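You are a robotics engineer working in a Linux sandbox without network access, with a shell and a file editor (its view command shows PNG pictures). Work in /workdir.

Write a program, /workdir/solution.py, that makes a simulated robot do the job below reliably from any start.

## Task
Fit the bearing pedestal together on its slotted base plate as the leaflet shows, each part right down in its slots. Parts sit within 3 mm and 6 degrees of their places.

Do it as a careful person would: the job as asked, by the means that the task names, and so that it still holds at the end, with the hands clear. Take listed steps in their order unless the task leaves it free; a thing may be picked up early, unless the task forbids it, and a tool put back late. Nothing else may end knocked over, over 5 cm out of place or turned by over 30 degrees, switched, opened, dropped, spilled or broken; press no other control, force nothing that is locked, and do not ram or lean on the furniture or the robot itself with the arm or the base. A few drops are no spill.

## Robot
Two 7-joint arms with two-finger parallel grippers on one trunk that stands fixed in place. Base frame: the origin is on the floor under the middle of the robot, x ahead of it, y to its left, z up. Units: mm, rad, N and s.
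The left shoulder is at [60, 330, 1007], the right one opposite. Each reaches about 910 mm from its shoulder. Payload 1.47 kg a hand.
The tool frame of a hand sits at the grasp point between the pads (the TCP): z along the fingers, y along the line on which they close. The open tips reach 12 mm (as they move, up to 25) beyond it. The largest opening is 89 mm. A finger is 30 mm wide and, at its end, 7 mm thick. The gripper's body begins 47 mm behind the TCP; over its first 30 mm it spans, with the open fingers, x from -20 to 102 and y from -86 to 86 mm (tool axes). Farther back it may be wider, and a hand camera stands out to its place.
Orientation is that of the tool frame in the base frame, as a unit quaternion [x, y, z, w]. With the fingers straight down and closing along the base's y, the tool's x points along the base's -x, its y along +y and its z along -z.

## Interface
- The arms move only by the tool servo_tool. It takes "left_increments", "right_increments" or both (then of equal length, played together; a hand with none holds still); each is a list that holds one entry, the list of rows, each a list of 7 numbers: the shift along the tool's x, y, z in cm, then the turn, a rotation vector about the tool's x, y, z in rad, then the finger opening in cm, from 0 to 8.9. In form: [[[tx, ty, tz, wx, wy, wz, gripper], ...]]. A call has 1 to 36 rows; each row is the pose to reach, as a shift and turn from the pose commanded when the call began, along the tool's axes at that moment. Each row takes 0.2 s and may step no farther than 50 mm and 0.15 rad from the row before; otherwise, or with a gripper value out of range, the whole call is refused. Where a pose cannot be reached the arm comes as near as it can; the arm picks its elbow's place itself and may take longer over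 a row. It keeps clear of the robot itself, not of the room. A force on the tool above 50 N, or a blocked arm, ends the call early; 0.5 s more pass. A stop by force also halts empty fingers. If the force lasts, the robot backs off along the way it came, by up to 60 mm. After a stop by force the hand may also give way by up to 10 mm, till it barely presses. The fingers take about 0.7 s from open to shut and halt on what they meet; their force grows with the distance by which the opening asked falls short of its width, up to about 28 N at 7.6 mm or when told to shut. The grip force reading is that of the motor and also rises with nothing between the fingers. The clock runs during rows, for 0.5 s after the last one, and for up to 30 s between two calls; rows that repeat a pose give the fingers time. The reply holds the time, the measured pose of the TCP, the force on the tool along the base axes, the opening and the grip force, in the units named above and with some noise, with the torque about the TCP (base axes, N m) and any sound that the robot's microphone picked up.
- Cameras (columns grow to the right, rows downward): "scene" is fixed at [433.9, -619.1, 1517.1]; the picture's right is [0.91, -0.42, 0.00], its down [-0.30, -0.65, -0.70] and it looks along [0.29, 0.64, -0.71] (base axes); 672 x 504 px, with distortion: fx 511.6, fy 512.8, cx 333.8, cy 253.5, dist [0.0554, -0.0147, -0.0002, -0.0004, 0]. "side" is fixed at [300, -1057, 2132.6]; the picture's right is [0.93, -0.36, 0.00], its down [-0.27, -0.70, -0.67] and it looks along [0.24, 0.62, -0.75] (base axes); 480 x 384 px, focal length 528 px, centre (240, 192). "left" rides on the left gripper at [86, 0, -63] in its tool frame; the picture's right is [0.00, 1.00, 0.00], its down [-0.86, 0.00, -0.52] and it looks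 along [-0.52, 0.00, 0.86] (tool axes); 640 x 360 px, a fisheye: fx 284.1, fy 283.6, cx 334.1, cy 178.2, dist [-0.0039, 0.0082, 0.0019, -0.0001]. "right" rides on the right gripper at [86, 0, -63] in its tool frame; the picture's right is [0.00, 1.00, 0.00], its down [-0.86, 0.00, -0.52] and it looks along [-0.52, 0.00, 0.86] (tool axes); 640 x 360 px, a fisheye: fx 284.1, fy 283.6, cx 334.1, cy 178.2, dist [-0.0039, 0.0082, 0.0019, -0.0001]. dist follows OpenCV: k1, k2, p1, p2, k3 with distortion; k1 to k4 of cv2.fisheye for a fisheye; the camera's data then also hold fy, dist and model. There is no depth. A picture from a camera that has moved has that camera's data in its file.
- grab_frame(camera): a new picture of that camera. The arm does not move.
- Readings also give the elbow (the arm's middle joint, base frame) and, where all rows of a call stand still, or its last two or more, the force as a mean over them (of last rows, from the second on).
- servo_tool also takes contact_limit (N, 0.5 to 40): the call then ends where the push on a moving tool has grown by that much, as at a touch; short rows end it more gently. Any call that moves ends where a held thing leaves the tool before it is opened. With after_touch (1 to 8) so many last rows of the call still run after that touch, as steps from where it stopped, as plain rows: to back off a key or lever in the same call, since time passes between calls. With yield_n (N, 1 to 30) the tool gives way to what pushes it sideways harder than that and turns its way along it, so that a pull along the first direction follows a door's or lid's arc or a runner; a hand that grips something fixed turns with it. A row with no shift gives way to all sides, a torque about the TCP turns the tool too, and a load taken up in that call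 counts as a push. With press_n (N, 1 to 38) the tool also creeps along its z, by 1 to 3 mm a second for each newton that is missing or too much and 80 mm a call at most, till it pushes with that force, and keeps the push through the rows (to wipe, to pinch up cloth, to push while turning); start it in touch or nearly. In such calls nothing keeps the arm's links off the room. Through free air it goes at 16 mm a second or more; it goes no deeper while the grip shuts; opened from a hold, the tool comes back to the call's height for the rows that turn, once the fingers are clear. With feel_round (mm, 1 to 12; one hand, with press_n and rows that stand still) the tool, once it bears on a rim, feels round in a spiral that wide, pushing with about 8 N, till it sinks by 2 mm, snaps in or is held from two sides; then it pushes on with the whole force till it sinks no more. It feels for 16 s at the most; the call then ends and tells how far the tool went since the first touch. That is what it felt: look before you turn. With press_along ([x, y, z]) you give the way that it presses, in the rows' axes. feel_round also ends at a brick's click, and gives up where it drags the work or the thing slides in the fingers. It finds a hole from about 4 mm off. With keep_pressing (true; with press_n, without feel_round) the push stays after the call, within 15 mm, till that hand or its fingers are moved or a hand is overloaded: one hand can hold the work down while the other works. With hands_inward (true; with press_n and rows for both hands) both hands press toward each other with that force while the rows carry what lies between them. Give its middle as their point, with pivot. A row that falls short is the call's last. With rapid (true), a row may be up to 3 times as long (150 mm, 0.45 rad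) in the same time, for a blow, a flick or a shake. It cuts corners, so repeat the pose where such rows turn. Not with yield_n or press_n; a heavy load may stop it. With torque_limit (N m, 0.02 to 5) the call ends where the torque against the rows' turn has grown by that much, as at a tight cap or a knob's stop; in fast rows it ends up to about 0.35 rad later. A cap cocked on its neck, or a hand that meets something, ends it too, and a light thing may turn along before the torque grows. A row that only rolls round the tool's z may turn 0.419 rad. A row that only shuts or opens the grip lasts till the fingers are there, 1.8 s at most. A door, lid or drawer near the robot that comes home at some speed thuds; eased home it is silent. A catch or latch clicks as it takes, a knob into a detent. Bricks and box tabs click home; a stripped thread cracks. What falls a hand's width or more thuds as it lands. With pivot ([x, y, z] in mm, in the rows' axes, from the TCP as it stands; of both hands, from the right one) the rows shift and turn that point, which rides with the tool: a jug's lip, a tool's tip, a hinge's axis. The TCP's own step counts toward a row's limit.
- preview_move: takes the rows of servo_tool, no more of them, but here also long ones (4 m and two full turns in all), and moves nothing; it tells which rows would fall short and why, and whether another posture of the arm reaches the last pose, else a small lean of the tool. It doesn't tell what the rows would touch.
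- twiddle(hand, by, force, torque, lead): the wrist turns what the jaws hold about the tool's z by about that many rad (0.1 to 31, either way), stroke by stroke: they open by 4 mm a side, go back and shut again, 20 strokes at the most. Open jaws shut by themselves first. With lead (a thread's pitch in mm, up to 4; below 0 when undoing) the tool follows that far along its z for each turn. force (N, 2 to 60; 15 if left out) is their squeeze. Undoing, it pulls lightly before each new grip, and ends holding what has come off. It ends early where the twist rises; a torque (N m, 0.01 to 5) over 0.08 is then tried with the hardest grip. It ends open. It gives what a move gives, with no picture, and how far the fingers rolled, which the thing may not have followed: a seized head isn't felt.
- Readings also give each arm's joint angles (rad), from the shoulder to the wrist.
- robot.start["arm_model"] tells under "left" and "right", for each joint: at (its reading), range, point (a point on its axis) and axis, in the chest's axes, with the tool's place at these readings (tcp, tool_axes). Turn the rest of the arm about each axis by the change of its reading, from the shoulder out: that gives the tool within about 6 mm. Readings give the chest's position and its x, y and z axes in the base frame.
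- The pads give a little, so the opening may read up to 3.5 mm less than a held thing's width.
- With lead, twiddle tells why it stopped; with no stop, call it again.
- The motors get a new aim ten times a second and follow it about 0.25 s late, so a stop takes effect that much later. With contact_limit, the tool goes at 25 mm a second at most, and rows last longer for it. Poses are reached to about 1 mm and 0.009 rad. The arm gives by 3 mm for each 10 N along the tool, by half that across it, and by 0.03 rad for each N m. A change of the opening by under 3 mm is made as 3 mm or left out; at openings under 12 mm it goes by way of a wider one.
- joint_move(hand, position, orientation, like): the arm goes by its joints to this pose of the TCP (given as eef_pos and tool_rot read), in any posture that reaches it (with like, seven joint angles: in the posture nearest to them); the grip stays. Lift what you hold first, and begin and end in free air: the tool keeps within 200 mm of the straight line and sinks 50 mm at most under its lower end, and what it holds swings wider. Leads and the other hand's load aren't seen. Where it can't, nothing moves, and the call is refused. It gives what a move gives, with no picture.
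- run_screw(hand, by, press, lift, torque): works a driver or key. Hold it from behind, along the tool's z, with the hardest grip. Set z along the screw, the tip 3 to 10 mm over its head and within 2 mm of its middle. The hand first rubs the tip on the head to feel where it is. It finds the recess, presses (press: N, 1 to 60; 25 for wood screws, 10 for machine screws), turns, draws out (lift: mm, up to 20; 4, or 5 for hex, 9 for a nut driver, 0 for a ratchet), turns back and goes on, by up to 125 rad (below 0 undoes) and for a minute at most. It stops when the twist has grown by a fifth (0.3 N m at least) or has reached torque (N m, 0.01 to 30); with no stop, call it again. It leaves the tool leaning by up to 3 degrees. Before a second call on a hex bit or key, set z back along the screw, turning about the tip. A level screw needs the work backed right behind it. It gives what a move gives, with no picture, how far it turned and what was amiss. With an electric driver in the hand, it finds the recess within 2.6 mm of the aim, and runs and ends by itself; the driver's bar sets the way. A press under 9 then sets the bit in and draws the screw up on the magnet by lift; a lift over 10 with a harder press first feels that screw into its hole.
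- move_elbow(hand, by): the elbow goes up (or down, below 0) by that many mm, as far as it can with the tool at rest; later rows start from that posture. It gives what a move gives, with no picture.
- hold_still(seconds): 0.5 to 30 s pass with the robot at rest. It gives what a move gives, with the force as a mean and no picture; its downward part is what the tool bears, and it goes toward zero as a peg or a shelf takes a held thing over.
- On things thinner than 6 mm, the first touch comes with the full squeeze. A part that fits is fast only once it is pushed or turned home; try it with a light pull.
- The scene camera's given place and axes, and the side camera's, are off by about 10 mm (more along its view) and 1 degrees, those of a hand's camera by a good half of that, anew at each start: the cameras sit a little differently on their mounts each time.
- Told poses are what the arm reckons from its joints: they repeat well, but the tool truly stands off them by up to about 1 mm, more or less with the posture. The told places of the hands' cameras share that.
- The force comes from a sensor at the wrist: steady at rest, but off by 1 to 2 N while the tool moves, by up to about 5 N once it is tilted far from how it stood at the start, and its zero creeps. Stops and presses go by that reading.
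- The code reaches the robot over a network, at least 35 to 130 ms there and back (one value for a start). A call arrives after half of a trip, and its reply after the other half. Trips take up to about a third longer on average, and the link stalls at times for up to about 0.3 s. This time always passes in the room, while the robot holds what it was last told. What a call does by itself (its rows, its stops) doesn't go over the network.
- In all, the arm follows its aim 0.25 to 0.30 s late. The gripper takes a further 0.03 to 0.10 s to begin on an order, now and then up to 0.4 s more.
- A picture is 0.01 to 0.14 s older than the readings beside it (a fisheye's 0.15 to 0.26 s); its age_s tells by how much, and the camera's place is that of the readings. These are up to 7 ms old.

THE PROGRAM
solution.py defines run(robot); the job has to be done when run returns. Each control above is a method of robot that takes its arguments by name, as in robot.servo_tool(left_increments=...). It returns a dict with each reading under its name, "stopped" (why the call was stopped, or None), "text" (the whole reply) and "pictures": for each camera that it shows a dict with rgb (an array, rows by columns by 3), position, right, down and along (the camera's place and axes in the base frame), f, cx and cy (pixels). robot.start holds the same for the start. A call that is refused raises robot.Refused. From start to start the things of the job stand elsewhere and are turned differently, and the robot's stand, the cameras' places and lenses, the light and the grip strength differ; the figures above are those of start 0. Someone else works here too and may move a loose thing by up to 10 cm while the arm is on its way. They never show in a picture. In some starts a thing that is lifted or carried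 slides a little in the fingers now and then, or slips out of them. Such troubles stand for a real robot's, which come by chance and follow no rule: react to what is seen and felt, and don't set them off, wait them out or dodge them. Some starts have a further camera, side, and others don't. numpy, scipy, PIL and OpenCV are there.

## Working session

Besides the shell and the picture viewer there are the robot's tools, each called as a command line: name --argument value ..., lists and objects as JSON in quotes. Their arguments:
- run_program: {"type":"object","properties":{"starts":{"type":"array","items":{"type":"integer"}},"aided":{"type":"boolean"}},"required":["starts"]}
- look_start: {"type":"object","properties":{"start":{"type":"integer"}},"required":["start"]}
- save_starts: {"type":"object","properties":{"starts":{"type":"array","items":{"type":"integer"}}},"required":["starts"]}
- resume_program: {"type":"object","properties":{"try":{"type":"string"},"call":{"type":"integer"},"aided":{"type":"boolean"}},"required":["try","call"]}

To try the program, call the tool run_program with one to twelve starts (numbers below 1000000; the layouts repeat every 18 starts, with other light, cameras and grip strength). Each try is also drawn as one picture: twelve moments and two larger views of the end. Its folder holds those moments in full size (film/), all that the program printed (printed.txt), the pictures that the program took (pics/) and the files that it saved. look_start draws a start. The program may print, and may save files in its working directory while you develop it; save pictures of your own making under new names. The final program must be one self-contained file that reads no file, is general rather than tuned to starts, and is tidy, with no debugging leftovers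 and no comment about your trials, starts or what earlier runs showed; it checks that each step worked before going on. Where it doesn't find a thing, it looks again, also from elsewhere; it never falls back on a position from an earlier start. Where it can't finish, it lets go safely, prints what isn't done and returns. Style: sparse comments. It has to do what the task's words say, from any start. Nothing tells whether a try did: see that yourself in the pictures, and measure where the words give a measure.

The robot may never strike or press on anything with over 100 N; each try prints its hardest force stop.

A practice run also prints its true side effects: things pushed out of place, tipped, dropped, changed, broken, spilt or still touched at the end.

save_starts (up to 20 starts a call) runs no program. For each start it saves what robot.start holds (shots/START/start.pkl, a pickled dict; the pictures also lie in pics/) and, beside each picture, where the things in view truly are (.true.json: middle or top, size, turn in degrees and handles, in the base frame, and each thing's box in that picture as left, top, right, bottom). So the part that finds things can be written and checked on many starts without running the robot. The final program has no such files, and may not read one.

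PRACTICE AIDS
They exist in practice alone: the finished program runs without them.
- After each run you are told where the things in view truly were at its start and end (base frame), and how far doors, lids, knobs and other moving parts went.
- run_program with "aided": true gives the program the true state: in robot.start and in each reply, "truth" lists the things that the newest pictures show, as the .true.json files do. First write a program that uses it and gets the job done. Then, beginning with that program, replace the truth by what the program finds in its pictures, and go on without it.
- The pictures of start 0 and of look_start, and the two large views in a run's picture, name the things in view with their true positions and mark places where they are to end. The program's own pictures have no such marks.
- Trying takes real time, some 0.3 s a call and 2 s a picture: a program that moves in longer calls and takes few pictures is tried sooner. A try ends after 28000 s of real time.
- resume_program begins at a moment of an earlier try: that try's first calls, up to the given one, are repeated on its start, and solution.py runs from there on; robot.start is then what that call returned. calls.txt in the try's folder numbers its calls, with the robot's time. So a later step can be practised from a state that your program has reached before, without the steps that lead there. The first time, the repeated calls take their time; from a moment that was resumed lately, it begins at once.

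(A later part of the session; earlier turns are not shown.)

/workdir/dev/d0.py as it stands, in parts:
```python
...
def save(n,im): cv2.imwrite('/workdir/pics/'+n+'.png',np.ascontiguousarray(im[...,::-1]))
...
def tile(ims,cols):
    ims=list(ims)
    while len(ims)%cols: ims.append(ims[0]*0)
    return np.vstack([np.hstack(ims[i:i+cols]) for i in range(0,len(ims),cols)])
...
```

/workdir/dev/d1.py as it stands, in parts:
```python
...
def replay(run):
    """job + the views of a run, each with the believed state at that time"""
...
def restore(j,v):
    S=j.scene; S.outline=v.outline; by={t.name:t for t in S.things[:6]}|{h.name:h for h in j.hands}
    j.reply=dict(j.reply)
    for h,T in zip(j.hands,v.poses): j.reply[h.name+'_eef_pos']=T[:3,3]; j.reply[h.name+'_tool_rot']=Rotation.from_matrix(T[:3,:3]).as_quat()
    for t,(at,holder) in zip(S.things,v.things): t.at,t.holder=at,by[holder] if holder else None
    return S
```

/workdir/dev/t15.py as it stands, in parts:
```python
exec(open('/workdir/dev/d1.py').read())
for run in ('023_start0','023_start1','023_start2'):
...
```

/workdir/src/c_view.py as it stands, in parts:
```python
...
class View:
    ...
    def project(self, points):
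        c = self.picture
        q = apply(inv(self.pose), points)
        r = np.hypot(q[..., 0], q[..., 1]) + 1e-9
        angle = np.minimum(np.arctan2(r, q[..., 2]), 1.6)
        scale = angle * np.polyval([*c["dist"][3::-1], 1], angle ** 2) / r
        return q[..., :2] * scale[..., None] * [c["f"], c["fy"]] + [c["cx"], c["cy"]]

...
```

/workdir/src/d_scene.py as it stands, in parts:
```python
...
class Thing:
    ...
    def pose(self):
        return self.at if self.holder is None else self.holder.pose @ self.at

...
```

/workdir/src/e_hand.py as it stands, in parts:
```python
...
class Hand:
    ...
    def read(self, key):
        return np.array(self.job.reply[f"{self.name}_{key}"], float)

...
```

```bash
cd /workdir; awk 'NR%6==1' /tmp/mon.txt | head -30; cat /tmp/r1.txt; for r in runs/024*; do tail -1 $r/log.txt | cut -c1-100; done; grep -v "^      " runs/024_start6/log.txt | sed -n '/TROUBLE/,$p' | cut -c1-200 | head -70
```

```text
13:41:57 532 2 1.59
13:47:57 2161 17 3.65
13:53:58 2890 17 3.16
13:59:58 1635 11 0.51
14:05:58 1014 6 0.73
14:11:58 900 5 0.25
14:17:58 932 5 0.39
14:23:58 951 5 0.58
14:29:58 1057 5 0.91
14:35:59 1093 5 1.21
14:41:59 1022 5 0.53
14:47:59 666 3 0.46
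14:53:59 686 3 0.54
14:59:59 694 3 0.74
15:05:59 761 3 0.97
15:11:59 760 3 0.66
13:42:28 3984 530 3111 13 1.41 0.88 0.66 3/138 12372 2
13:45:28 3984 893 2766 13 1.06 0.83 0.67 3/147 12674 10
13:48:28 3984 2518 1127 13 6.04 2.49 1.29 13/169 12803 17
13:51:28 3984 2783 956 13 4.77 3.66 1.99 8/170 12875 17
13:54:29 3984 2710 1081 13 2.40 3.03 2.04 2/170 12944 17
13:57:29 3984 2469 1309 13 3.18 3.01 2.20 3/165 13014 16
14:00:29 3984 1636 2277 13 0.44 1.77 1.85 2/155 13112 11
14:03:29 3984 1430 2536 13 0.11 1.01 1.54 1/151 13183 10
14:06:29 3984 943 3068 13 0.56 0.79 1.35 2/140 13280 5
14:09:29 3984 870 3165 13 0.59 0.74 1.22 2/138 13349 5
14:12:30 3984 945 3091 13 0.31 0.53 1.05 3/139 13419 5
14:15:30 3984 988 3054 13 0.51 0.45 0.92 3/141 13490 5
14:18:30 3984 1035 3005 13 0.63 0.56 0.88 2/140 13559 5
14:21:30 3984 983 3059 13 0.30 0.46 0.79 2/138 13628 5
41 rib flat base,board True ['S54>39'] 2s
47 top plate flat  True ['S39>20!'] 2s
83 gusset flat base,base+ True ['S99>70', 'S128>116'] 5s
105 web tilt board False ['S53>37', 'S38>22', 'S38>0', 'S38>0', 'S38>0', 'S168>21'] 22s
107 web flat base True ['S53>49', 'S38>34'] 5s
109 gusset tilt board,board+ True ['S168>60!', 'S101>2!', 'S101>0!', 'S101>0!', 'S101>0!', 'S129>121'] 7s
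113 gusset flat  True ['P125>121'] 1s
119 rib flat base True ['S73>50'] 2s
137 gusset flat base True ['P35>33'] 1s
159 web flat base True ['S38>34'] 2s
191 gusset tilt board True ['S40>8'] 5s
213 gusset flat board,board+ True ['S99>16!', 'S101>44'] 2s
241 gusset tilt base,base+ True ['S38>43'] 5s
313 web tilt board,board+ True ['S223>185'] 9s
317 gusset tilt CHANNEL False ['S76>39', 'none'] 33s
319 gusset flat board True ['S129>81'] 1s
343 gusset flat board,board+ True ['S99>91'] 1s
347 gusset tilt board,board+ True ['S168>136'] 16s
367 web flat base True ['S38>34', 'S38>34'] 4s
369 gusset tilt board,board+ True ['S98>51', 'S135>1', 'S53>42'] 11s
371 gusset tilt base,base+ True ['S53>42', 'S39>35'] 4s
375 gusset flat board,board+ True ['S73>66'] 1s
417 web tilt board True ['S38>31', 'S53>42', 'S53>42', 'S53>45', 'S42>27'] 15s
421 gusset flat base True ['S54>50'] 1s
425 gusset tilt board,board+ True ['S98>73', 'P35>33'] 2s
[161] real 708.72 cpu 209.89 MB 754
[466] real 1160.69 cpu 52.76 MB 397
[515] real 1102.37 cpu 53.86 MB 390
[501] real 1072.44 cpu 52.61 MB 353
[160] real 723.20 cpu 218.51 MB 753
[1102] real 5399.94 cpu 2369.10 MB 695
[1045] real 3443.47 cpu 451.29 MB 584
[160] real 721.42 cpu 227.65 MB 724
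[100] TROUBLE a top plate slipped out of the fingers
[130] seek top plate 8
[130] candidates ->  | 0.82 1011 [576.  97. 759.]  | 0.77 1066 [576.  97. 759.]  | 0.74 938 [575.  96. 756.]  | 0.39 908 [523.  20. 750.]
[130] seek -> [576.2  96.8 762.6] yaw 55.3 up [4.  1.7] None
[130] review -> 
[130] park top plate
[130] take_hold left top plate [576.2  96.8 762.6] yaw 55.3 up [4.  1.7] grasp [ 0.  0. 14.] [ 0.  0. -1.] 58 0.00 goal [540. 420. 748.] yaw 60.0 up [0. 0.]
[136]     locate top plate 0.87 348 [-0.43 -1.2   0.01  0.52  0.31 -0.36]
[139] take_hold -> True 58.00 [ 0.19 -0.41  0.07  0.05 -0.28 -0.03] [ 0.1  0.1 -0.1]
[146]     held 0.85 308 [ 0.18  0.19 -0.24 -0.14  0.18  0.12] 0.00 0 [0. 0. 0. 0. 0. 0.]
[149]     parked [0.41 0.08 1.17]
[151] take_hold left web [726.  242.5 758.3] yaw -98.9 up [-0.2  0.1] grasp [ 0.    0.   53.89] [ 0.  0. -1.] 5 0.00 goal [608.8 -13.3 748.1] yaw -13.6 up [0.1 0. ]
[156]     locate large board 0.82 795 [-0.3  -0.33  1.05  0.01 -0.06 -0.06]
[159] take_hold -> True 4.70 [-0.34  0.42  0.4   0.03 -0.19  0.24] [0. 0. 0.]
[161] seat left web [  0. -19.   0.] yaw 180.0 up [-0. -0.]
[165]     held 0.40 148 [ 0.   -0.18  0.   -0.29 -0.    0.05] 0.00 0 [0. 0. 0. 0. 0. 0.]
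[165]     locate base plate 0.85 429 [ 0.55 -0.5   0.59  0.01 -0.01 -0.24]
[169]     held 0.36 148 [ 0.   -0.14  0.   -0.31 -0.   -0.02] 0.00 0 [0. 0. 0. 0. 0. 0.]
[169]     locate base plate 0.83 311 [-0.02  0.16  0.41 -0.01  0.    0.01]
[171]     touch [-0.16  0.12  4.84] [-0.1  0.3 -4.6]
[172]     felt [-2.19 -0.03 -0.16] stopped in row 2 (left hand): it sank and bears again, or is held from two sides; the commanded pose is now the measured one
[174]     pressed True [-2.    0.12 -0.16] [-0.4  0.6 -3.5]
[178]     locate base plate 0.85 572 [ 2.13 -0.32 -0.14 -0.05 -0.02  0.17]
[178] drag base plate [-55.  25.   0.] [601.9 -30.5 748.9] yaw 166.3 up [-0.  -0.1]
[178] take_hold right web [606.4 -12.  748.9] yaw -13.7 up [0.  0.1] grasp [ 0.    0.   35.89] [ 0.  0. -1.] 5 0.00 goal [551.4  13.  748.9] yaw -13.7 up [0.  0.1]
[185]     locate base plate 0.83 572 [-0.48  0.17 -0.95  0.06  0.07  0.16]
[188] take_hold -> True 4.70 [ 0.18  0.4  -0.17 -0.13 -0.2  -0.16] [-0.2  0.3  0.7]
[191]     dragged [ 7.2 -4.7  2.9] [-0.18 -0.33  0.13] [ 6.78 -5.23  3.23]
[198]     locate base plate 0.80 573 [-1.38  0.43  0.03  0.09  0.02 -0.16]
[198] drag -> [548.4  -7.1 748. ] yaw 166.6 up [-0.   0.1]
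[198] take_hold left web [676.3 250.6 759.3] yaw -99.0 up [-0.1  0.1] grasp [ 0.    0.   53.89] [ 0.  0. -1.] 5 0.00 goal [543.9 -25.6 748. ] yaw -13.4 up [ 0.  -0.1]
[204]     locate large board 0.87 542 [ 0.55 -0.1  -0.24 -0.   -0.03 -0.05]
[207] take_hold -> True 4.70 [ 0.26 -0.12  0.34 -0.05 -0.07  0.05] [-0.2  0.9  0.1]
[209] seat left web [ 0. 19. -0.] yaw 180.0 up [-0.  0.]
[213]     held 0.45 147 [ 0.   -0.17 -0.   -0.21  0.    0.06] 0.00 0 [0. 0. 0. 0. 0. 0.]
[213]     locate base plate 0.80 619 [ 0.64 -0.35  0.51 -0.12 -0.03 -0.13]
[217]     held 0.39 147 [ 0.    0.12 -0.    0.    0.    0.13] 0.00 0 [0. 0. 0. 0. 0. 0.]
[217]     locate base plate 0.73 363 [-0.19  0.19  0.42  0.03 -0.05 -0.  ]
[219]     touch [0.14 0.4  0.05] [-0.2  0.6 -2.9]
[221]     pressed True [0.41 0.14 0.05] [-0.6  0.7 -2.5]
[225]     locate base plate 0.83 692 [-0.02  0.07 -0.25 -0.06  0.05  0.  ]
[225] take_hold right gusset [ 630.  -415.6  757.5] yaw -150.7 up [-0.1  0.1] grasp [ 2.    0.   37.89] [ 0.  0. -1.] 5 0.17 goal [534.   37.6 748.7] yaw 76.4 up [0.1 0. ]
[232]     locate small board 0.83 794 [ 0.06 -0.22  0.31 -0.01  0.08 -0.07]
[235] take_hold -> True 4.70 [-0.19  0.2   0.08  0.12  0.1   0.08] [-0.6  0.1  1. ]
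[237] seat right gusset [ 24. -40.   0.] yaw -90.0 up [0. 0.]
[241]     held 0.79 52 [ 0.    0.26  0.   -0.11  0.    0.03] 0.00 0 [0. 0. 0. 0. 0. 0.]
[241]     locate base plate 0.72 967 [-0.29  0.03 -1.05  0.02 -0.03  0.25]
[244]     held 0.33 15 [ 0.    0.24 -0.    0.06  0.    0.03] 0.00 0 [0. 0. 0. 0. 0. 0.]
[244]     locate base plate 0.79 736 [ 0.38 -0.09  0.53 -0.02  0.06  0.  ]
[246]     touch [ 3.38 -0.74 15.81] [-0.9 -0.3  1.9]
[247]     felt [-0.15 -0.23  9.12] stopped in row 2 (right hand): it sank and bears again, or is held from two sides; the commanded pose is now the measured one
[248]     touch [-0.15 -0.23  9.12] [-0.6  0.5  1.4]
[249]     felt [-0.7   0.86  8.84] None
[251]     pressed True [-0.67  0.67  8.84] [-0.7 -0.1  1.2]
[254]     caught [-3.14  3.51] 1.35
[258]     locate base plate 0.72 913 [ 0.02  0.82 -0.17  0.01  0.01  0.28]
[276]     inspect web [0.72 0.54 0.42]
[276]     inspect web [0.71 0.49 0.45]
[276]     inspect gusset [0.74 0.45 0.4 ]
[276] take_hold right gusset [ 670.2 -324.3  757.8] yaw 29.2 up [0.1 0. ] grasp [ 2.    0.   37.89] [ 0.  0. -1.] 5 0.17 goal [580.4  25.9 747.9] yaw 76.9 up [ 0. -0.]
[281]     locate small board 0.90 719 [-0.06 -0.26  0.14 -0.01 -0.01  0.02]
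[284] take_hold -> True 4.70 [-0.33  0.31 -0.07 -0.11  0.04  0.06] [-0.3  0.1  1. ]
[286] seat right gusset [-24. -40.   0.] yaw -90.0 up [ 0. -0.]
[290]     held 0.77 26 [-0.    0.06 -0.   -0.01 -0.    0.  ] 0.00 0 [0. 0. 0. 0. 0. 0.]
[290]     locate base plate 0.79 976 [ 0.08 -0.03  0.14  0.01  0.    0.06]
[293]     held 1.00 26 [ 0.    0.06 -0.   -0.04  0.    0.  ] 0.00 0 [0. 0. 0. 0. 0. 0.]
[293]     locate base plate 0.80 560 [ 0.13  0.06  0.14 -0.01  0.05 -0.02]
[295]     touch [-0.29 -0.3  -0.12] [-0.6 -0.1  1.2]
[297]     pressed True [-0.29 -0.3  -0.12] [-0.3  0.   1. ]
[301]     locate base plate 0.81 877 [ 0.02  0.15 -0.02 -0.01 -0.07 -0.05]
```

```bash
cd /workdir; grep -v "^      " runs/024_start7/log.txt | sed -n '/TROUBLE/,$p' | grep -v "locate base\|  held\|inspect " | cut -c1-220 | head -120
```

```text
[131] TROUBLE a web slipped out of the fingers
[160] seek web 8
[160] candidates ->  | 0.65 948 [604.  18. 778.]  | 0.61 1039 [604.  18. 779.]  | 0.59 1066 [604.  22. 778.]  | 0.59 1070 [604.  22. 778.]
[173] candidates ->  | 0.67 1096 [604.  22. 778.]  | 0.67 1099 [604.  22. 778.]  | 0.67 1097 [604.  22. 778.]  | 0.67 1097 [604.  22. 778.]
[173] look_closer -> web [  0. -19.   0.] yaw 0.0 up [0. 0.]
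[173] seek -> [  0. -19.   0.] yaw 0.0 up [0. 0.] base plate
[173] review -> 
[173] drag base plate [-20.  -5.   0.] [601.3  40.8 747.9] yaw 6.7 up [0.1 0. ]
[173] take_hold right web [603.5  21.9 747.9] yaw 6.7 up [0.1 0. ] grasp [ 0.    0.   35.89] [ 0.  0. -1.] 5 0.00 goal [583.5  16.9 747.9] yaw 6.7 up [0.1 0. ]
[182] take_hold -> True 5.30 [-0.45  0.95  0.57 -0.01  0.09  0.58] [-0.1  1.8  0. ]
[185]     dragged [8.3 0.6 0.9] [ 0.04 -0.66 -0.16] [ 7.54 -3.11  4.28]
[192] drag -> [583.6  33.7 748.5] yaw 3.8 up [0.3 0.1]
[192] take_hold left web [672.9 375.9 757.9] yaw -107.5 up [0.  0.1] grasp [ 0.    0.   53.89] [ 0.  0. -1.] 5 0.00 goal [582.3  52.6 748.6] yaw 3.8 up [0.3 0.1]
[198]     locate large board 0.84 514 [ 0.19  0.11  0.32  0.   -0.   -0.05]
[201] take_hold -> True 5.00 [ 0.15 -0.26 -0.3   0.01  0.19 -0.31] [ 0.3 -0.1  0.2]
[203] seat left web [ 0. 19.  0.] yaw 0.0 up [ 0. -0.]
[213]     touch [0.33 0.05 0.1 ] [-0.2  0.5 -2.8]
[215]     pressed True [0.33 0.04 0.  ] [-1.   0.7 -2.4]
[219] take_hold right gusset [ 606.9 -210.3  766.1] yaw 170.9 up [-1.2  0.1] grasp [ 2.    0.   37.89] [ 0.  0. -1.] 5 0.17 goal [555.9  71.3 748. ] yaw 94.8 up [-0.  0.]
[226]     locate gusset 0.77 62 [-0.    0.11 -0.   -0.14 -0.   -0.01]
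[229] take_hold -> True 5.00 [-0.85 -0.14  0.23 -0.08  0.19  0.2 ] [-0.2 -0.4  0.3]
[231] seat right gusset [-24.  40.   0.] yaw 90.0 up [-0.  0.]
[241]     touch [ 1.29 -0.63 14.5 ] [0.5 0.4 0.6]
[242]     felt [-4.93 -1.5   7.61] stopped in row 2 (right hand): it sank and bears again, or is held from two sides; the commanded pose is now the measured one
[243]     touch [-4.93 -1.5   7.61] [-0.2  0.1  0.5]
[244]     felt [-5.57 -0.56  7.73] stopped in row 2 (right hand): it sank and bears again, or is held from two sides; the commanded pose is now the measured one
[246]     pressed True [-5.27 -0.68  7.73] [-0.9 -0.4  0.8]
[249]     caught [-3.41  6.12] 1.92
[254]     split [ 467.6 -235.2  972.8] yaw -124.2 up [-0.7 -0.7] 134.59 890.58 663.73
[271] take_hold right gusset [ 683.8 -219.1  757.3] yaw -7.7 up [-1.8  0.8] grasp [ 2.    0.   37.89] [ 0.  0. -1.] 5 0.17 goal [603.2  75.1 748.3] yaw 95.0 up [ 0. -0.]
[277]     locate gusset 0.83 82 [ 0.   -1.28 -0.   -0.37  0.   -0.06]
[280] take_hold -> True 5.00 [-0.04  0.27  0.12 -0.27 -0.12  0.06] [-0.2  1.2 -0.2]
[282] seat right gusset [24. 40.  0.] yaw 90.0 up [-0. -0.]
[292]     touch [ 1.26 -0.33  5.57] [-0.2  1.4  0.1]
[293]     felt [ 2.08  1.39 -1.68] stopped in row 2 (right hand): it sank and bears again, or is held from two sides; the commanded pose is now the measured one
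[295]     pressed True [ 2.08  1.39 -1.68] [-0.7 -0.3  0.2]
[299] take_hold right gusset [ 674.9 -279.9  762.5] yaw -4.4 up [-1.  -3.1] grasp [ 2.    0.   37.89] [ 0.  0. -1.] 5 0.17 goal [610.9  -4.6 748.3] yaw -86.1 up [-0.4  0.2]
[305]     locate gusset 0.70 70 [ 0.   -1.69 -0.    0.08  0.   -0.02]
[308] take_hold -> True 5.00 [ 0.03  0.63  0.02 -0.21  0.16  0.02] [-1.5  2.4  0. ]
[310] seat right gusset [ 24. -40.   0.] yaw -90.0 up [0. 0.]
[317] TROUBLE the right hand met something
[317] examine right
[342] review -> 
[342] seat right gusset [ 24. -40.   0.] yaw -90.0 up [ 0. -0.]
[350] TROUBLE the right hand met something
[350] examine right
[375] review -> 
[375] seat right gusset [ 24. -40.  -0.] yaw -90.0 up [ 0. -0.]
[383] TROUBLE the right hand met something
[383] examine right
[394] seat right gusset [ 24. -40.   0.] yaw -90.0 up [ 0. -0.]
[404]     touch [ 0.89 -0.04  6.54] [ 0.  -1.1 -0.2]
[405]     felt [ 1.47 -0.23  0.54] stopped in row 2 (right hand): it sank and bears again, or is held from two sides; the commanded pose is now the measured one
[407]     pressed True [1.67 0.14 0.54] [-0.4 -0.6  0.4]
[411] take_hold right gusset [ 595.6 -274.3  754.2] yaw 174.5 up [ 1.2 -2.3] grasp [ 2.    0.   37.89] [ 0.  0. -1.] 5 0.17 goal [561.9  -5.7 748.7] yaw -86.1 up [0.2 0.1]
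[417]     locate gusset 0.44 54 [ 0.   -1.58 -0.    0.13  0.    0.01]
[417]     locate gusset 0.43 56 [ 0.   -1.54 -0.    0.1   0.    0.  ]
[417] TROUBLE the gusset is not where it was
[447] review -> 
[447] take_hold right gusset [ 596.9 -274.2  748. ] yaw 169.4 up [1.3 1.9] grasp [ 2.    0.   45.89] [ 0.  0. -1.] 5 0.77 goal [562.7  -9.2 747.9] yaw -85.0 up [-0.  0.]
[452]     locate gusset 0.61 41 [ 0.   -1.46  0.   -0.08  0.   -0.  ]
[455] take_hold -> True 5.30 [-0.26  0.6   0.13  0.06  0.23  0.28] [ 0.2 -0.4  0.2]
[457] seat right gusset [-24. -40.   0.] yaw -90.0 up [ 0. -0.]
[467]     touch [-0.52  0.69  0.75] [ 0.3 -0.3 -0.3]
[469]     pressed True [-1.2   0.94  0.84] [ 0.6 -0.3 -0.1]
[473] take_hold right rib [ 652.5 -158.5  761.3] yaw -7.5 up [-0.1 -0. ] grasp [ 0.    0.   59.89] [ 0.  0. -1.] 5 0.00 goal [516.1  28.7 748.5] yaw 93.9 up [ 0.5 -0.3]
[478]     locate small board 0.91 495 [-0.25 -4.39 -2.65  0.17 -0.02 -0.79]
[481] take_hold -> True 5.00 [ 0.17 -0.06  0.48  0.08  0.15  0.18] [ 0.1 -0.6 -0.3]
[483] seat right rib [-70.   0.   0.] yaw 90.0 up [-0.  0.]
[493]     touch [ 0.01 -0.71 29.49] [ 0.3 -0.4 -2.7]
[494]     felt [-0.3   1.42 -0.19] stopped in row 2 (right hand): it sank and bears again, or is held from two sides; the commanded pose is now the measured one
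[496]     pressed True [-0.11  1.31 -0.2 ] [-0.1 -0.3 -2.7]
[500] take_hold right rib [ 656.2 -106.3  758.6] yaw -8.3 up [ 0. -0.] grasp [ 0.    0.   59.89] [ 0.  0. -1.] 5 0.00 goal [654.7  37.4 749.3] yaw -86.0 up [-0.4  0.3]
[505]     locate small board 0.88 339 [ 0.72 -1.3  -1.09  0.18 -0.14 -0.28]
[508] take_hold -> True 5.00 [-0.14  0.45  0.24 -0.09 -0.12  0.  ] [ 0.1 -0.1 -0.1]
[510] seat right rib [70.  0.  0.] yaw -90.0 up [ 0. -0.]
[522]     touch [ 0.12  0.66 28.83] [ 0.9  0.1 -3. ]
[523]     felt [-0.15  0.93  0.94] stopped in row 2 (right hand): it sank and bears again, or is held from two sides; the commanded pose is now the measured one
[525]     pressed True [-0.25  1.03  0.94] [ 0.3 -0.1 -2.1]
[529] take_hold left lug [639.3 470.  757.8] yaw -17.6 up [0. 0.] grasp [ 0.    0.   45.89] [ 0.  0. -1.] 5 0.00 goal [466.9  28.1 748.3] yaw 93.9 up [ 0.1 -0.2]
[530]     split [ 508.  -254.2  972. ] yaw -124.5 up [-0.9  0.4] 140.05 889.38 722.97
[537]     locate large board 0.88 326 [ 0.23  0.44  0.28  0.05 -0.09  0.07]
[540] take_hold -> True 5.00 [-0.35  0.    0.09  0.26  0.02 -0.18] [-0.3  0.7  0.2]
[542] seat left lug [-116.   -0.    0.] yaw 90.0 up [-0.  0.]
[554]     touch [ 0.12 -0.16 -0.62] [-0.4  0.1  0.4]
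[556]     pressed True [ 0.12 -0.16 -0.62] [-0.4  0.3  0.5]
[560] take_hold left lug [624.4 421.9 758. ] yaw -17.5 up [ 0.1 -0.1] grasp [ 0.    0.   45.89] [ 0.  0. -1.] 5 0.00 goal [698.7  43.4 748.4] yaw -85.0 up [-0.   0.1]
[566]     locate large board 0.86 228 [-0.11  0.1   0.3  -0.03  0.03 -0.  ]
[569] take_hold -> True 5.00 [-0.37  0.35 -0.31  0.07  0.02  0.05] [-0.1  0.   0. ]
[571] seat left lug [116.   0.   0.] yaw -90.0 up [ 0. -0.]
[581]     touch [0.28 0.13 8.92] [-0.5  0.3 -1. ]
[582]     felt [0.13 0.25 3.12] None
[583]     touch [0.1  0.12 3.12] [-1.1 -0.1  0.3]
[585]     pressed True [-0.05  0.01  3.22] [ 0.9 -2.4  0.2]
[588]     caught [-6.7   2.07] -1.86
[610] TROUBLE a gusset does not stand in its place
[638] seek gusset 8
[638] candidates ->  | 0.37 250 [536. -14. 771.]  | 0.30 220 [535. -13. 776.]
[650] candidates ->  | 0.67 286 [544. -14. 767.]  | 0.58 286 [541. -11. 771.]  | 0.45 144 [466. 186. 762.]  | 0.37 296 [548.  -7. 760.]
[650] look_closer -> gusset [560.4 -10.9 754.1] yaw -87.9 up [ 3.9 45.1]
[650] seek -> [560.4 -10.9 754.1] yaw -87.9 up [ 3.9 45.1] None
[650] review -> 
[650] park gusset
[650] nudge -> left False [589.  -13.3 796.7] yaw 19.0 up [0. 0.] 34.70 [-98.99 -34.09   0.  ]
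[656]     nudged False [-66.18 -22.8    0.  ] [-98.48 -34.06   0.33] [-0.4  0.3  0.1]
[673] candidates ->  | 0.70 254 [543. -15. 768.]  | 0.59 258 [540. -11. 770.]  | 0.35 288 [449. 227. 761.]  | 0.35 301 [548.  -9. 763.]
[673] look_closer -> gusset [560.5 -12.4 754.3] yaw -89.0 up [ 4.7 45.4]
[673] park gusset
[673] nudge -> left False [589.7 -13.9 796.8] yaw 19.1 up [0. 0.] 36.59 [-100.7   -34.94    0.  ]
[679]     nudged False [-66.13 -22.95   0.  ] [-100.5   -34.86   -0.2 ] [-0.3  0.4  0.4]
[696] candidates ->  | 0.74 255 [544. -15. 767.]  | 0.68 253 [540. -11. 770.]  | 0.42 334 [549.  -8. 764.]  | 0.36 318 [549.  -9. 763.]
[696] look_closer -> gusset [560.7 -12.1 754.1] yaw -88.7 up [ 4.2 45.6]
[696] park gusset
[696] nudge -> left False [592.1  -6.5 788.7] yaw 93.9 up [0. 0.] 33.77 [-86.1  -57.93   0.  ]
[702]     nudged False [-58.08 -39.08   0.  ] [-86.27 -58.12  -0.39] [-0.3  0.6  0.3]
[719] candidates ->  | 0.74 257 [548. -17. 751.]  | 0.56 81 [405. 172. 768.]  | 0.53 73 [413. 175. 757.]  | 0.37 267 [474. 164. 760.]
[719] look_closer -> gusset [569.4 -15.5 751.5] yaw -95.6 up [ 2.  57.2]
[719] park gusset
[719] nudge -> right False [586.8 -40.3 775.7] yaw -86.1 up [-14.8   0. ] 10.86 [-45.75  -3.16   0.  ]
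[725]     nudged False [-6.11 -0.42  0.  ] [-16.89  -1.98   1.88] [ 2.  -0.7  1.5]
```

```bash
cd /workdir; head -75 runs/024_start7/log.txt | cut -c1-200; grep -v "^      " runs/024_start7/log.txt | sed -n '/^\[725\]/,$p' | grep -v "locate base\|  held\|inspect " | cut -c1-220 | head -70
```

```text
[33] calibrate -> left 4 [ 1.48 -1.25  5.66  0.25 -0.01  0.24]
[67] calibrate -> right 4 [  2.65 -12.97   2.11  -0.08  -0.21   0.79]
[67] seek leaflet 16
[67] candidates ->  | 0.85 124 [911. 131. 873.]
[67] seek -> [846.6 121.6 740.4] yaw 8.4 up [ 0. -0.] None
[67] seek base plate 16
[67] candidates ->  | 0.83 1834 [601.  41. 744.]
[67] seek -> [601.3  40.9 748.1] yaw 6.7 up [0. 0.] None
[67] seek large board 16
[67] candidates ->  | 0.76 3063 [665. 378. 749.]  | 0.37 2871 [650. 330. 749.]
[67] seek -> [665.4 377.9 757.9] yaw -107.4 up [0.  0.1] None
[67] seek small board 16
[67] candidates ->  | 0.54 2752 [ 647. -194.  750.]
[67] seek -> [ 647.  -194.2  759.2] yaw -97.7 up [-0.   0.1] None
[67] seek plate rest 16
[67] candidates ->  | 0.83 725 [489. 364. 748.]
[67] seek -> [489.2 364.3 756.2] yaw 90.2 up [-0.  0.] None
[67] seek top plate 16
[67] candidates ->  | 0.79 1078 [437. 199. 744.]  | 0.77 929 [437. 199. 744.]
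[67] seek -> [437.3 199.  747.9] yaw 111.3 up [-0.2  0.3] None
[67] seek boss 16
[67] candidates ->  | 0.85 203 [657. 177. 753.]  | 0.78 208 [578. 206. 753.]  | 0.40 258 [576. 212. 753.]  | 0.35 245 [577. 205. 753.]
[67] seek -> [656.9 177.2 747.3] yaw 0.0 up [0.  0.1] None
[67] seek boss 16
[67] candidates ->  | 0.78 208 [578. 206. 753.]  | 0.40 258 [576. 212. 753.]  | 0.35 245 [577. 205. 753.]  | 0.35 246 [578. 206. 753.]
[67] seek -> [577.6 205.9 747.4] yaw 0.0 up [-0.1 -0. ] None
[67] seek gusset 16
[67] candidates ->  | 0.55 380 [ 613. -208.  781.]  | 0.47 370 [ 612. -213.  781.]  | 0.35 459 [ 605. -264.  777.]
[80] candidates ->  | 0.81 404 [ 600. -208.  781.]  | 0.79 408 [ 592. -268.  781.]  | 0.75 341 [ 678. -280.  781.]  | 0.73 357 [ 686. -221.  781.]
[80] look_closer -> gusset [ 603.9 -208.9  759.3] yaw 171.8 up [-0.8 -0.4]
[80] seek -> [ 603.9 -208.9  759.3] yaw 171.8 up [-0.8 -0.4] None
[80] seek gusset 16
[80] candidates ->  | 0.40 374 [ 589. -267.  784.]
[92] candidates ->  | 0.80 397 [ 687. -222.  782.]  | 0.79 387 [ 593. -268.  781.]  | 0.73 402 [ 679. -280.  781.]  | 0.53 473 [ 596. -269.  785.]
[92] look_closer -> gusset [ 683.4 -220.7  760.2] yaw -9.2 up [0.6 1. ]
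[92] seek -> [ 683.4 -220.7  760.2] yaw -9.2 up [0.6 1. ] None
[92] seek gusset 16
[92] candidates ->  | 0.42 362 [ 588. -266.  783.]  | 0.35 370 [ 598. -280.  776.]  | 0.32 459 [ 602. -266.  776.]  | 0.30 451 [ 601. -268.  774.]
[104] candidates ->  | 0.83 360 [ 593. -268.  780.]  | 0.77 399 [ 679. -280.  781.]  | 0.52 471 [ 596. -269.  785.]  | 0.50 333 [ 600. -274.  779.]
[104] look_closer -> gusset [ 596.5 -268.5  759. ] yaw 172.5 up [-0.5 -0.5]
[104] seek -> [ 596.5 -268.5  759. ] yaw 172.5 up [-0.5 -0.5] None
[104] seek gusset 16
[104] candidates ->  | 0.49 360 [ 667. -279.  780.]  | 0.49 371 [ 679. -279.  784.]  | 0.30 456 [ 678. -278.  783.]
[116] candidates ->  | 0.71 363 [ 680. -279.  782.]  | 0.47 432 [ 676. -278.  785.]  | 0.32 445 [ 672. -280.  772.]  | 0.31 393 [ 671. -274.  777.]
[116] look_closer -> gusset [ 676.  -278.4  760.4] yaw -8.4 up [-0.9  0.7]
[116] seek -> [ 676.  -278.4  760.4] yaw -8.4 up [-0.9  0.7] None
[116] review -> 
      leaflet [846.6 121.6 740.4] yaw 8.4 up [ 0. -0.] 
      base plate [601.3  40.9 748.1] yaw 6.7 up [0. 0.] 
      large board [665.4 377.9 757.9] yaw -107.4 up [0.  0.1] 
      small board [ 647.2 -193.8  758.2] yaw -97.8 up [-0.1  0. ] 
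      top plate [437.3 199.  747.9] yaw 111.3 up [-0.2  0.3] 
      plate rest [489.2 364.3 756.2] yaw 90.2 up [-0.  0.] 
      boss [656.9 177.2 747.3] yaw 0.0 up [0.  0.1] 
      boss [577.6 205.9 747.4] yaw 0.0 up [-0.1 -0. ] 
      gusset [ 603.9 -208.9  759.3] yaw 171.8 up [-0.8 -0.4] 
      gusset [ 683.4 -220.7  760.2] yaw -9.2 up [0.6 1. ] 
      gusset [ 596.5 -268.5  759. ] yaw 172.5 up [-0.5 -0.5] 
      gusset [ 676.  -278.4  760.4] yaw -8.4 up [-0.9  0.7]
[116] take_hold left web [720.8 360.5 758. ] yaw -107.4 up [0.  0.1] grasp [ 0.    0.   53.89] [ 0.  0. -1.] 5 0.00 goal [603.5  22.1 748.1] yaw 6.7 up [0. 0.]
[121]     locate large board 0.84 762 [-0.17 -0.05  0.02 -0.05 -0.03  0.02]
[124] take_hold -> True 5.00 [ 0.03  0.11  0.3   0.16 -0.06 -0.19] [-0.9  0.1  1.6]
[126] seat left web [  0. -19.  -0.] yaw 0.0 up [-0. -0.]
[130]     held 0.78 87 [-0.    0.14  0.    0.   -0.    0.14] 0.00 0 [0. 0. 0. 0. 0. 0.]
[130]     locate base plate 0.83 421 [-0.04 -0.19 -0.12 -0.    0.03 -0.03]
[131]   !! servo_tool stopped in row 4 (left hand): the held thing left the tool; the commanded pose is now the measured one []
[131] TROUBLE a web slipped out of the fingers
[160] seek web 8
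[160] candidates ->  | 0.65 948 [604.  18. 778.]  | 0.61 1039 [604.  18. 779.]  | 0.59 1066 [604.  22. 778.]  | 0.59 1070 [604.  22. 778.]
[173] candidates ->  | 0.67 1096 [604.  22. 778.]  | 0.67 1099 [604.  22. 778.]  | 0.67 1097 [604.  22. 778.]  | 0.67 1097 [604.  22. 778.]
[173] look_closer -> web [  0. -19.   0.] yaw 0.0 up [0. 0.]
[173] seek -> [  0. -19.   0.] yaw 0.0 up [0. 0.] base plate
[173] review -> 
      leaflet [846.4 121.4 741.4] yaw 8.4 up [ 0. -0.] 
      base plate [601.3  40.8 747.9] yaw 6.7 up [0.1 0. ] 
[725]     nudged False [-6.11 -0.42  0.  ] [-16.89  -1.98   1.88] [ 2.  -0.7  1.5]
[746] candidates ->  | 0.81 236 [545. -18. 751.]  | 0.80 236 [545. -18. 751.]  | 0.70 103 [469. 174. 765.]  | 0.70 103 [466. 172. 769.]
[746] look_closer -> gusset [566.7 -18.4 751.3] yaw -100.8 up [ 1.1 57.3]
[746] park gusset
[746] nudge -> right False [586.3 -12.1 776.8] yaw -71.0 up [-14.8   0. ] 3.00 [-35.94 -12.35   0.  ]
[753]     nudged False [-8.08 -2.78  0.  ] [-9.86 -6.84  2.67] [ 1.1 -0.9  0.7]
[774] candidates ->  | 0.68 313 [544. -19. 755.]  | 0.66 261 [544. -20. 755.]  | 0.68 103 [469. 178. 762.]  | 0.59 144 [471. 174. 762.]
[774] look_closer -> gusset [565.1 -22.2 752.5] yaw -105.7 up [ 8.  56.5]
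[774] park gusset
[774] nudge -> right False [583.9 -16.5 785.3] yaw -56.1 up [-28.6   0. ] 37.81 [-135.09  -90.88    0.  ]
[780]     nudged False [-103.71  -69.78    0.  ] [-134.75  -90.88   -0.22] [ 1.1 -0.4 -0.7]
[801] candidates ->  | 0.65 262 [544. -22. 752.]  | 0.64 269 [544. -22. 752.]  | 0.38 264 [555. -16. 758.]
[801] look_closer -> gusset [566.1 -24.5 751.7] yaw -106.2 up [ 1.6 57.3]
[801] park gusset
[801] nudge -> right False [589.3 -20.7 776.8] yaw -56.1 up [-14.8   0. ] 3.97 [-107.09  -71.86    0.  ]
[808]     nudged False [-20.68 -13.88   0.  ] [-22.8  -17.83   2.34] [ 0.4 -0.6  1.5]
[829] candidates ->  | 0.69 318 [541. -23. 755.]  | 0.66 335 [541. -23. 756.]  | 0.52 153 [476. 168. 756.]  | 0.48 159 [475. 175. 756.]
[829] look_closer -> gusset [561.6 -28.7 752.9] yaw -114.4 up [ 7.2 56.6]
[829] park gusset
[829] nudge -> left False [591.6 -15.  776.8] yaw -85.9 up [-14.8   0. ] 3.44 [-106.41  -71.93    0.  ]
[831]     split [486.  262.2 974. ] yaw 38.4 up [-0.7 -6.9] 131.16 890.00 741.51
[837]     nudged False [-24.55 -16.59   0.  ] [-26.62 -19.68   2.65] [-0.4 -0.7  3.5]
[839]     split [472.9 253.6 973.9] yaw 38.3 up [-0.3 -7.3] 130.94 890.33 726.01
[860] candidates ->  | 0.75 246 [539. -25. 751.]  | 0.53 156 [477. 166. 756.]  | 0.50 144 [470. 178. 759.]  | 0.44 173 [472. 184. 754.]
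[860] look_closer -> gusset [559.4 -32.1 751.5] yaw -118.6 up [ 0.8 57.3]
[860] park gusset
[860] nudge -> left False [585.7 -24.7 773.9] yaw 124.0 up [0. 0.] 7.76 [-110.11  -74.16    0.  ]
[867]     nudged False [-9.42 -6.35  0.  ] [-13.82 -13.71   2.69] [ 0.7 -0.9 -0.1]
[889] candidates ->  | 0.73 284 [534. -27. 752.]  | 0.64 299 [535. -27. 756.]  | 0.62 294 [533. -27. 750.]  | 0.69 105 [471. 170. 763.]
[889] look_closer -> gusset [552.4 -38.1 751.8] yaw -129.8 up [ 0.3 57.3]
[889] take_hold right gusset [552.4 -38.1 751.8] yaw -129.8 up [ 0.3 57.3] grasp [ 3.5  24.12 -6.29] [ 0.   -0.5   0.87] 43 7.01 goal [552.4 -38.1 751.8] yaw -129.8 up [ 0.3 57.3]
[890]     split [536.2 -34.6 940.8] yaw 49.8 up [-12.2 -12.5] 54.67 833.89 807.07
[896]     locate gusset 0.96 76 [ 0.21 -4.04 -0.35  0.05 -0.6   1.78]
[900] take_hold -> True 43.20 [-2.44 -1.44  2.19  0.26  0.13  0.16] [1.8 1.1 4.1]
[902] hand_over left [ 5.47  0.   48.13] [-0.17  0.   -0.98] 5
[921] hand_over -> 5.00 [-0.2  0.6 -0.2]
[921] seat left gusset [-24. -40.   0.] yaw -90.0 up [ 0. -0.]
[922]     split [611.9  76.1 959.7] yaw 50.2 up [-35.3   1.4] 65.51 843.73 765.89
[933]     touch [ 2.01 -0.16  8.1 ] [-0.2 -1.6  0.5]
[934]     felt [ 1.34 -0.15  2.1 ] None
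[935]     touch [0.96 0.02 2.1 ] [-0.8  0.1  1.3]
[937]     pressed True [0.96 0.12 2.1 ] [-0.5  0.5  0.5]
[941] take_hold right top plate [437.3 198.5 747.1] yaw 111.2 up [ 0.1 -0.6] grasp [ 0.   0.  15.6] [ 0.  0. -1.] 58 0.60 goal [582.9  33.  816.3] yaw -175.0 up [-0. -0.]
[943]     split [ 408.6 -170.9  972.8] yaw -115.7 up [ 0.1 -0.3] 184.32 890.07 646.70
[949]     locate top plate 0.79 342 [ 2.9  -0.57  1.33 -0.02  0.02 -1.01]
[952] take_hold -> True 58.10 [-0.13  0.67  1.3   0.15  0.21  0.16] [-0.4 -1.3  4. ]
[954] seat right top plate [ 0.  0. 68.] yaw 180.0 up [0. 0.]
[964]     touch [-0.47 -0.05 10.46] [ 0.5  0.4 -5.3]
[965]     felt [-0.88 -0.11  1.76] stopped in row 2 (right hand): it sank and bears again, or is held from two sides; the commanded pose is now the measured one
[967]     pressed True [-0.95 -0.61  1.86] [-0.2  0.6 -3.7]
[971] take_hold left boss [656.9 176.6 747.3] yaw -0.0 up [-0.2 -0.2] grasp [ 0.   0.  28.4] [ 0.  0. -1.] 26 0.00 goal [629.7  36.2 816.9] yaw 153.9 up [-0.1 -0.4]
[978]     locate boss 0.95 64 [-0.27  0.39  0.16  0.07 -0.07  0.  ]
[981] take_hold -> True 25.70 [ 0.52 -0.15  0.17  0.04  0.07  0.1 ] [-0.5  0.7  0.6]
[983] seat left boss [47.  0. 68.] yaw 150.0 up [-0.  0.]
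[993]     touch [-0.44 -0.49  0.69] [-0.2  0.7  0.8]
[995]     pressed True [-0.98 -0.52  0.59] [-0.4  0.7  0.2]
[999] take_hold left boss [577.8 205.9 747.1] yaw -0.0 up [-0.2  0.2] grasp [ 0.   0.  28.4] [ 0.  0. -1.] 26 0.00 goal [536.3  28.3 816.2] yaw 4.9 up [-0.1  0.2]
[1005]     locate boss 0.79 66 [-0.08 -0.33  0.15 -0.11  0.15 -0.  ]
[1008] take_hold -> True 26.10 [-0.12  0.31  0.25 -0.04 -0.09  0.03] [-0.8  0.3  0.3]
[1010] seat left boss [-47.  -0.  68.] yaw 0.0 up [-0. -0.]
[1020]     touch [ 0.15  0.25 -0.08] [-0.4  0.4  0.5]
[1022]     pressed True [ 0.43  0.03 -0.08] [-0.5  0.5  0.4]
[1045] real 3443.47 cpu 451.29 MB 584
```

```bash
cd /workdir; grep -v "^      " runs/024_start6/log.txt | sed -n '/seat .* top plate/,$p' | cut -c1-200 | head -60
```

```text
[472] seat left top plate [ 0. -0. 68.] yaw 180.0 up [0. 0.]
[473]   !! joint_move stopped (left hand): the held thing left the tool; the commanded pose is now the measured one []
[473] TROUBLE a top plate slipped out of the fingers
[502] seek top plate 8
[502] candidates ->
[502] seek -> None None
[502] seek web 8
[502] candidates ->
[502] seek -> None None
[502] seek web 8
[502] candidates ->
[502] seek -> None None
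[502] seek rib 8
[502] candidates ->
[502] seek -> None None
[502] seek gusset 8
[502] candidates ->
[502] seek -> None None
[502] seek gusset 8
[502] candidates ->
[502] seek -> None None
[521] seek top plate 12
[521] candidates ->
[521] seek -> None None
[521] seek web 12
[521] candidates ->
[521] seek -> None None
[521] seek web 12
[521] candidates ->
[521] seek -> None None
[521] seek rib 12
[521] candidates ->
[521] seek -> None None
[521] seek rib 12
[521] candidates ->
[521] seek -> None None
[521] seek gusset 12
[521] candidates ->  | 0.40 393 [622.   6. 777.]  | 0.39 399 [625.  18. 775.]
[535] candidates ->  | 0.36 353 [622.   4. 777.]
[535] look_closer -> gusset None
[535] seek -> None None
[535] seek gusset 12
[535] candidates ->  | 0.40 393 [622.   6. 777.]  | 0.39 399 [625.  18. 775.]
[547] candidates ->  | 0.42 344 [622.   7. 775.]
[547] look_closer -> gusset None
[547] seek -> None None
[547] seek gusset 12
[547] candidates ->  | 0.40 393 [622.   6. 777.]  | 0.39 399 [625.  18. 775.]
[559] candidates ->  | 0.41 357 [622.   5. 778.]
[559] look_closer -> gusset None
[559] seek -> None None
[559] seek gusset 12
[559] candidates ->  | 0.40 393 [622.   6. 777.]  | 0.39 399 [625.  18. 775.]
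[571] candidates ->  | 0.44 357 [622.   6. 777.]
[571] look_closer -> gusset None
[571] seek -> None None
[578]     split [ 701.6 -299.3  935.3] yaw -4.6 up [3.3 0.2] 30.83 896.19 838.58
[592]     split [702.2 299.3 935.2] yaw 4.9 up [3.2 0. ] 30.83 896.27 840.80
[599] seek top plate 20
[599] candidates ->
```

```bash
cd /workdir; cat > dev/t16.py <<'EOF'
exec(open('/workdir/dev/d1.py').read())
j,V=replay('024_start7')
ims=[]
for n in (650,719,746,774,801,829,860,889):
    A=[v for v in V if v.n<=n][-4:]; S=restore(j,A[-1]); c=np.array([550,-15,752.])
    v=min(A,key=lambda v:np.linalg.norm((v.pose[:3,3]-c)[:2]-[0,-60]))
    u=v.project(c); im=cv2.resize(cv2.getRectSubPix(v.image,(120,120),tuple(map(float,u))),None,fx=4,fy=4,interpolation=cv2.INTER_CUBIC); im=np.clip(im*1.8,0,255).astype(np.uint8)
    cv2.putText(im,str(n),(5,20),0,.7,(255,255,0),2); ims.append(im)
    print(n,[(t['name'][:6],t.get('middle'),t.get('turn')) for t in A[-1].truth if 'gusset' in t['name'] and abs(t['middle'][0]-545)<20 and t['middle'][1]<10 or 'base' in t['name']])
save('a',tile(ims,4)); print(A[-1].truth[0])
EOF
python dev/t16.py; grep -v "^      " runs/024_start7/log.txt | sed -n '/^\[310\]/,/^\[404\]/p' | cut -c1-200
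```

```text
[310] seat right gusset [ 24. -40.   0.] yaw -90.0 up [0. 0.]
[314]     held 0.00 27 [ 0.    0.2   0.01 -0.14 -0.    0.02] 0.00 0 [0. 0. 0. 0. 0. 0.]
[314]     locate base plate 0.79 922 [-0.76  1.98  0.14 -0.24  0.04  0.  ]
[317] TROUBLE the right hand met something
[317] examine right
[326]     held 0.12 103 [ 0.32  0.1  -0.38 -0.07  0.25  0.01] 0.51 102 [ 0.02  0.05 11.18 -0.03  2.86  0.01]
[342] review -> 
[342] seat right gusset [ 24. -40.   0.] yaw -90.0 up [ 0. -0.]
[347]     held 0.00 27 [ 0.    0.27  0.01 -0.19 -0.    0.03] 0.00 0 [0. 0. 0. 0. 0. 0.]
[347]     locate base plate 0.80 918 [ 0.54  2.58  0.46 -0.17 -0.21 -0.97]
[350] TROUBLE the right hand met something
[350] examine right
[359]     held 0.13 113 [ 0.38  0.12 -0.16 -0.06  0.28  0.01] 0.53 119 [-0.16  0.04 10.95 -0.02  2.84  0.01]
[375] review -> 
[375] seat right gusset [ 24. -40.  -0.] yaw -90.0 up [ 0. -0.]
[380]     held 0.04 27 [ 0.    0.1   0.01 -0.07 -0.    0.01] 0.00 0 [0. 0. 0. 0. 0. 0.]
[380]     locate base plate 0.80 918 [ 0.59  2.67  0.39 -0.1  -0.18 -1.  ]
[383] TROUBLE the right hand met something
[383] examine right
[392]     held 0.04 103 [ 0.02  0.23 -0.01 -0.14 -0.02  0.03] 0.59 104 [ 2.69  0.2  16.3  -0.12  5.88  0.03]
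[394] seat right gusset [ 24. -40.   0.] yaw -90.0 up [ 0. -0.]
[399]     held 0.46 35 [ 0.    0.57  0.   -0.49 -0.    0.08] 0.00 0 [0. 0. 0. 0. 0. 0.]
[399]     locate base plate 0.79 964 [-0.33  0.28  0.11 -0.    0.02 -0.03]
[402]     held 0.74 35 [ 0.    0.7   0.   -0.61  0.    0.09] 0.00 0 [0. 0. 0. 0. 0. 0.]
[402]     locate base plate 0.82 662 [-0.   -0.04  0.41 -0.02 -0.   -0.05]
[404]     touch [ 0.89 -0.04  6.54] [ 0.  -1.1 -0.2]Traceback (most recent call last):
  File "/workdir/dev/t16.py", line 9, in <module>
    print(n,[(t['name'][:6],t.get('middle'),t.get('turn')) for t in A[-1].truth if 'gusset' in t['name'] and abs(t['middle'][0]-545)<20 and t['middle'][1]<10 or 'base' in t['name']])
                                                                                                                 ~^^^^^^^^^^
KeyError: 'middle'
```

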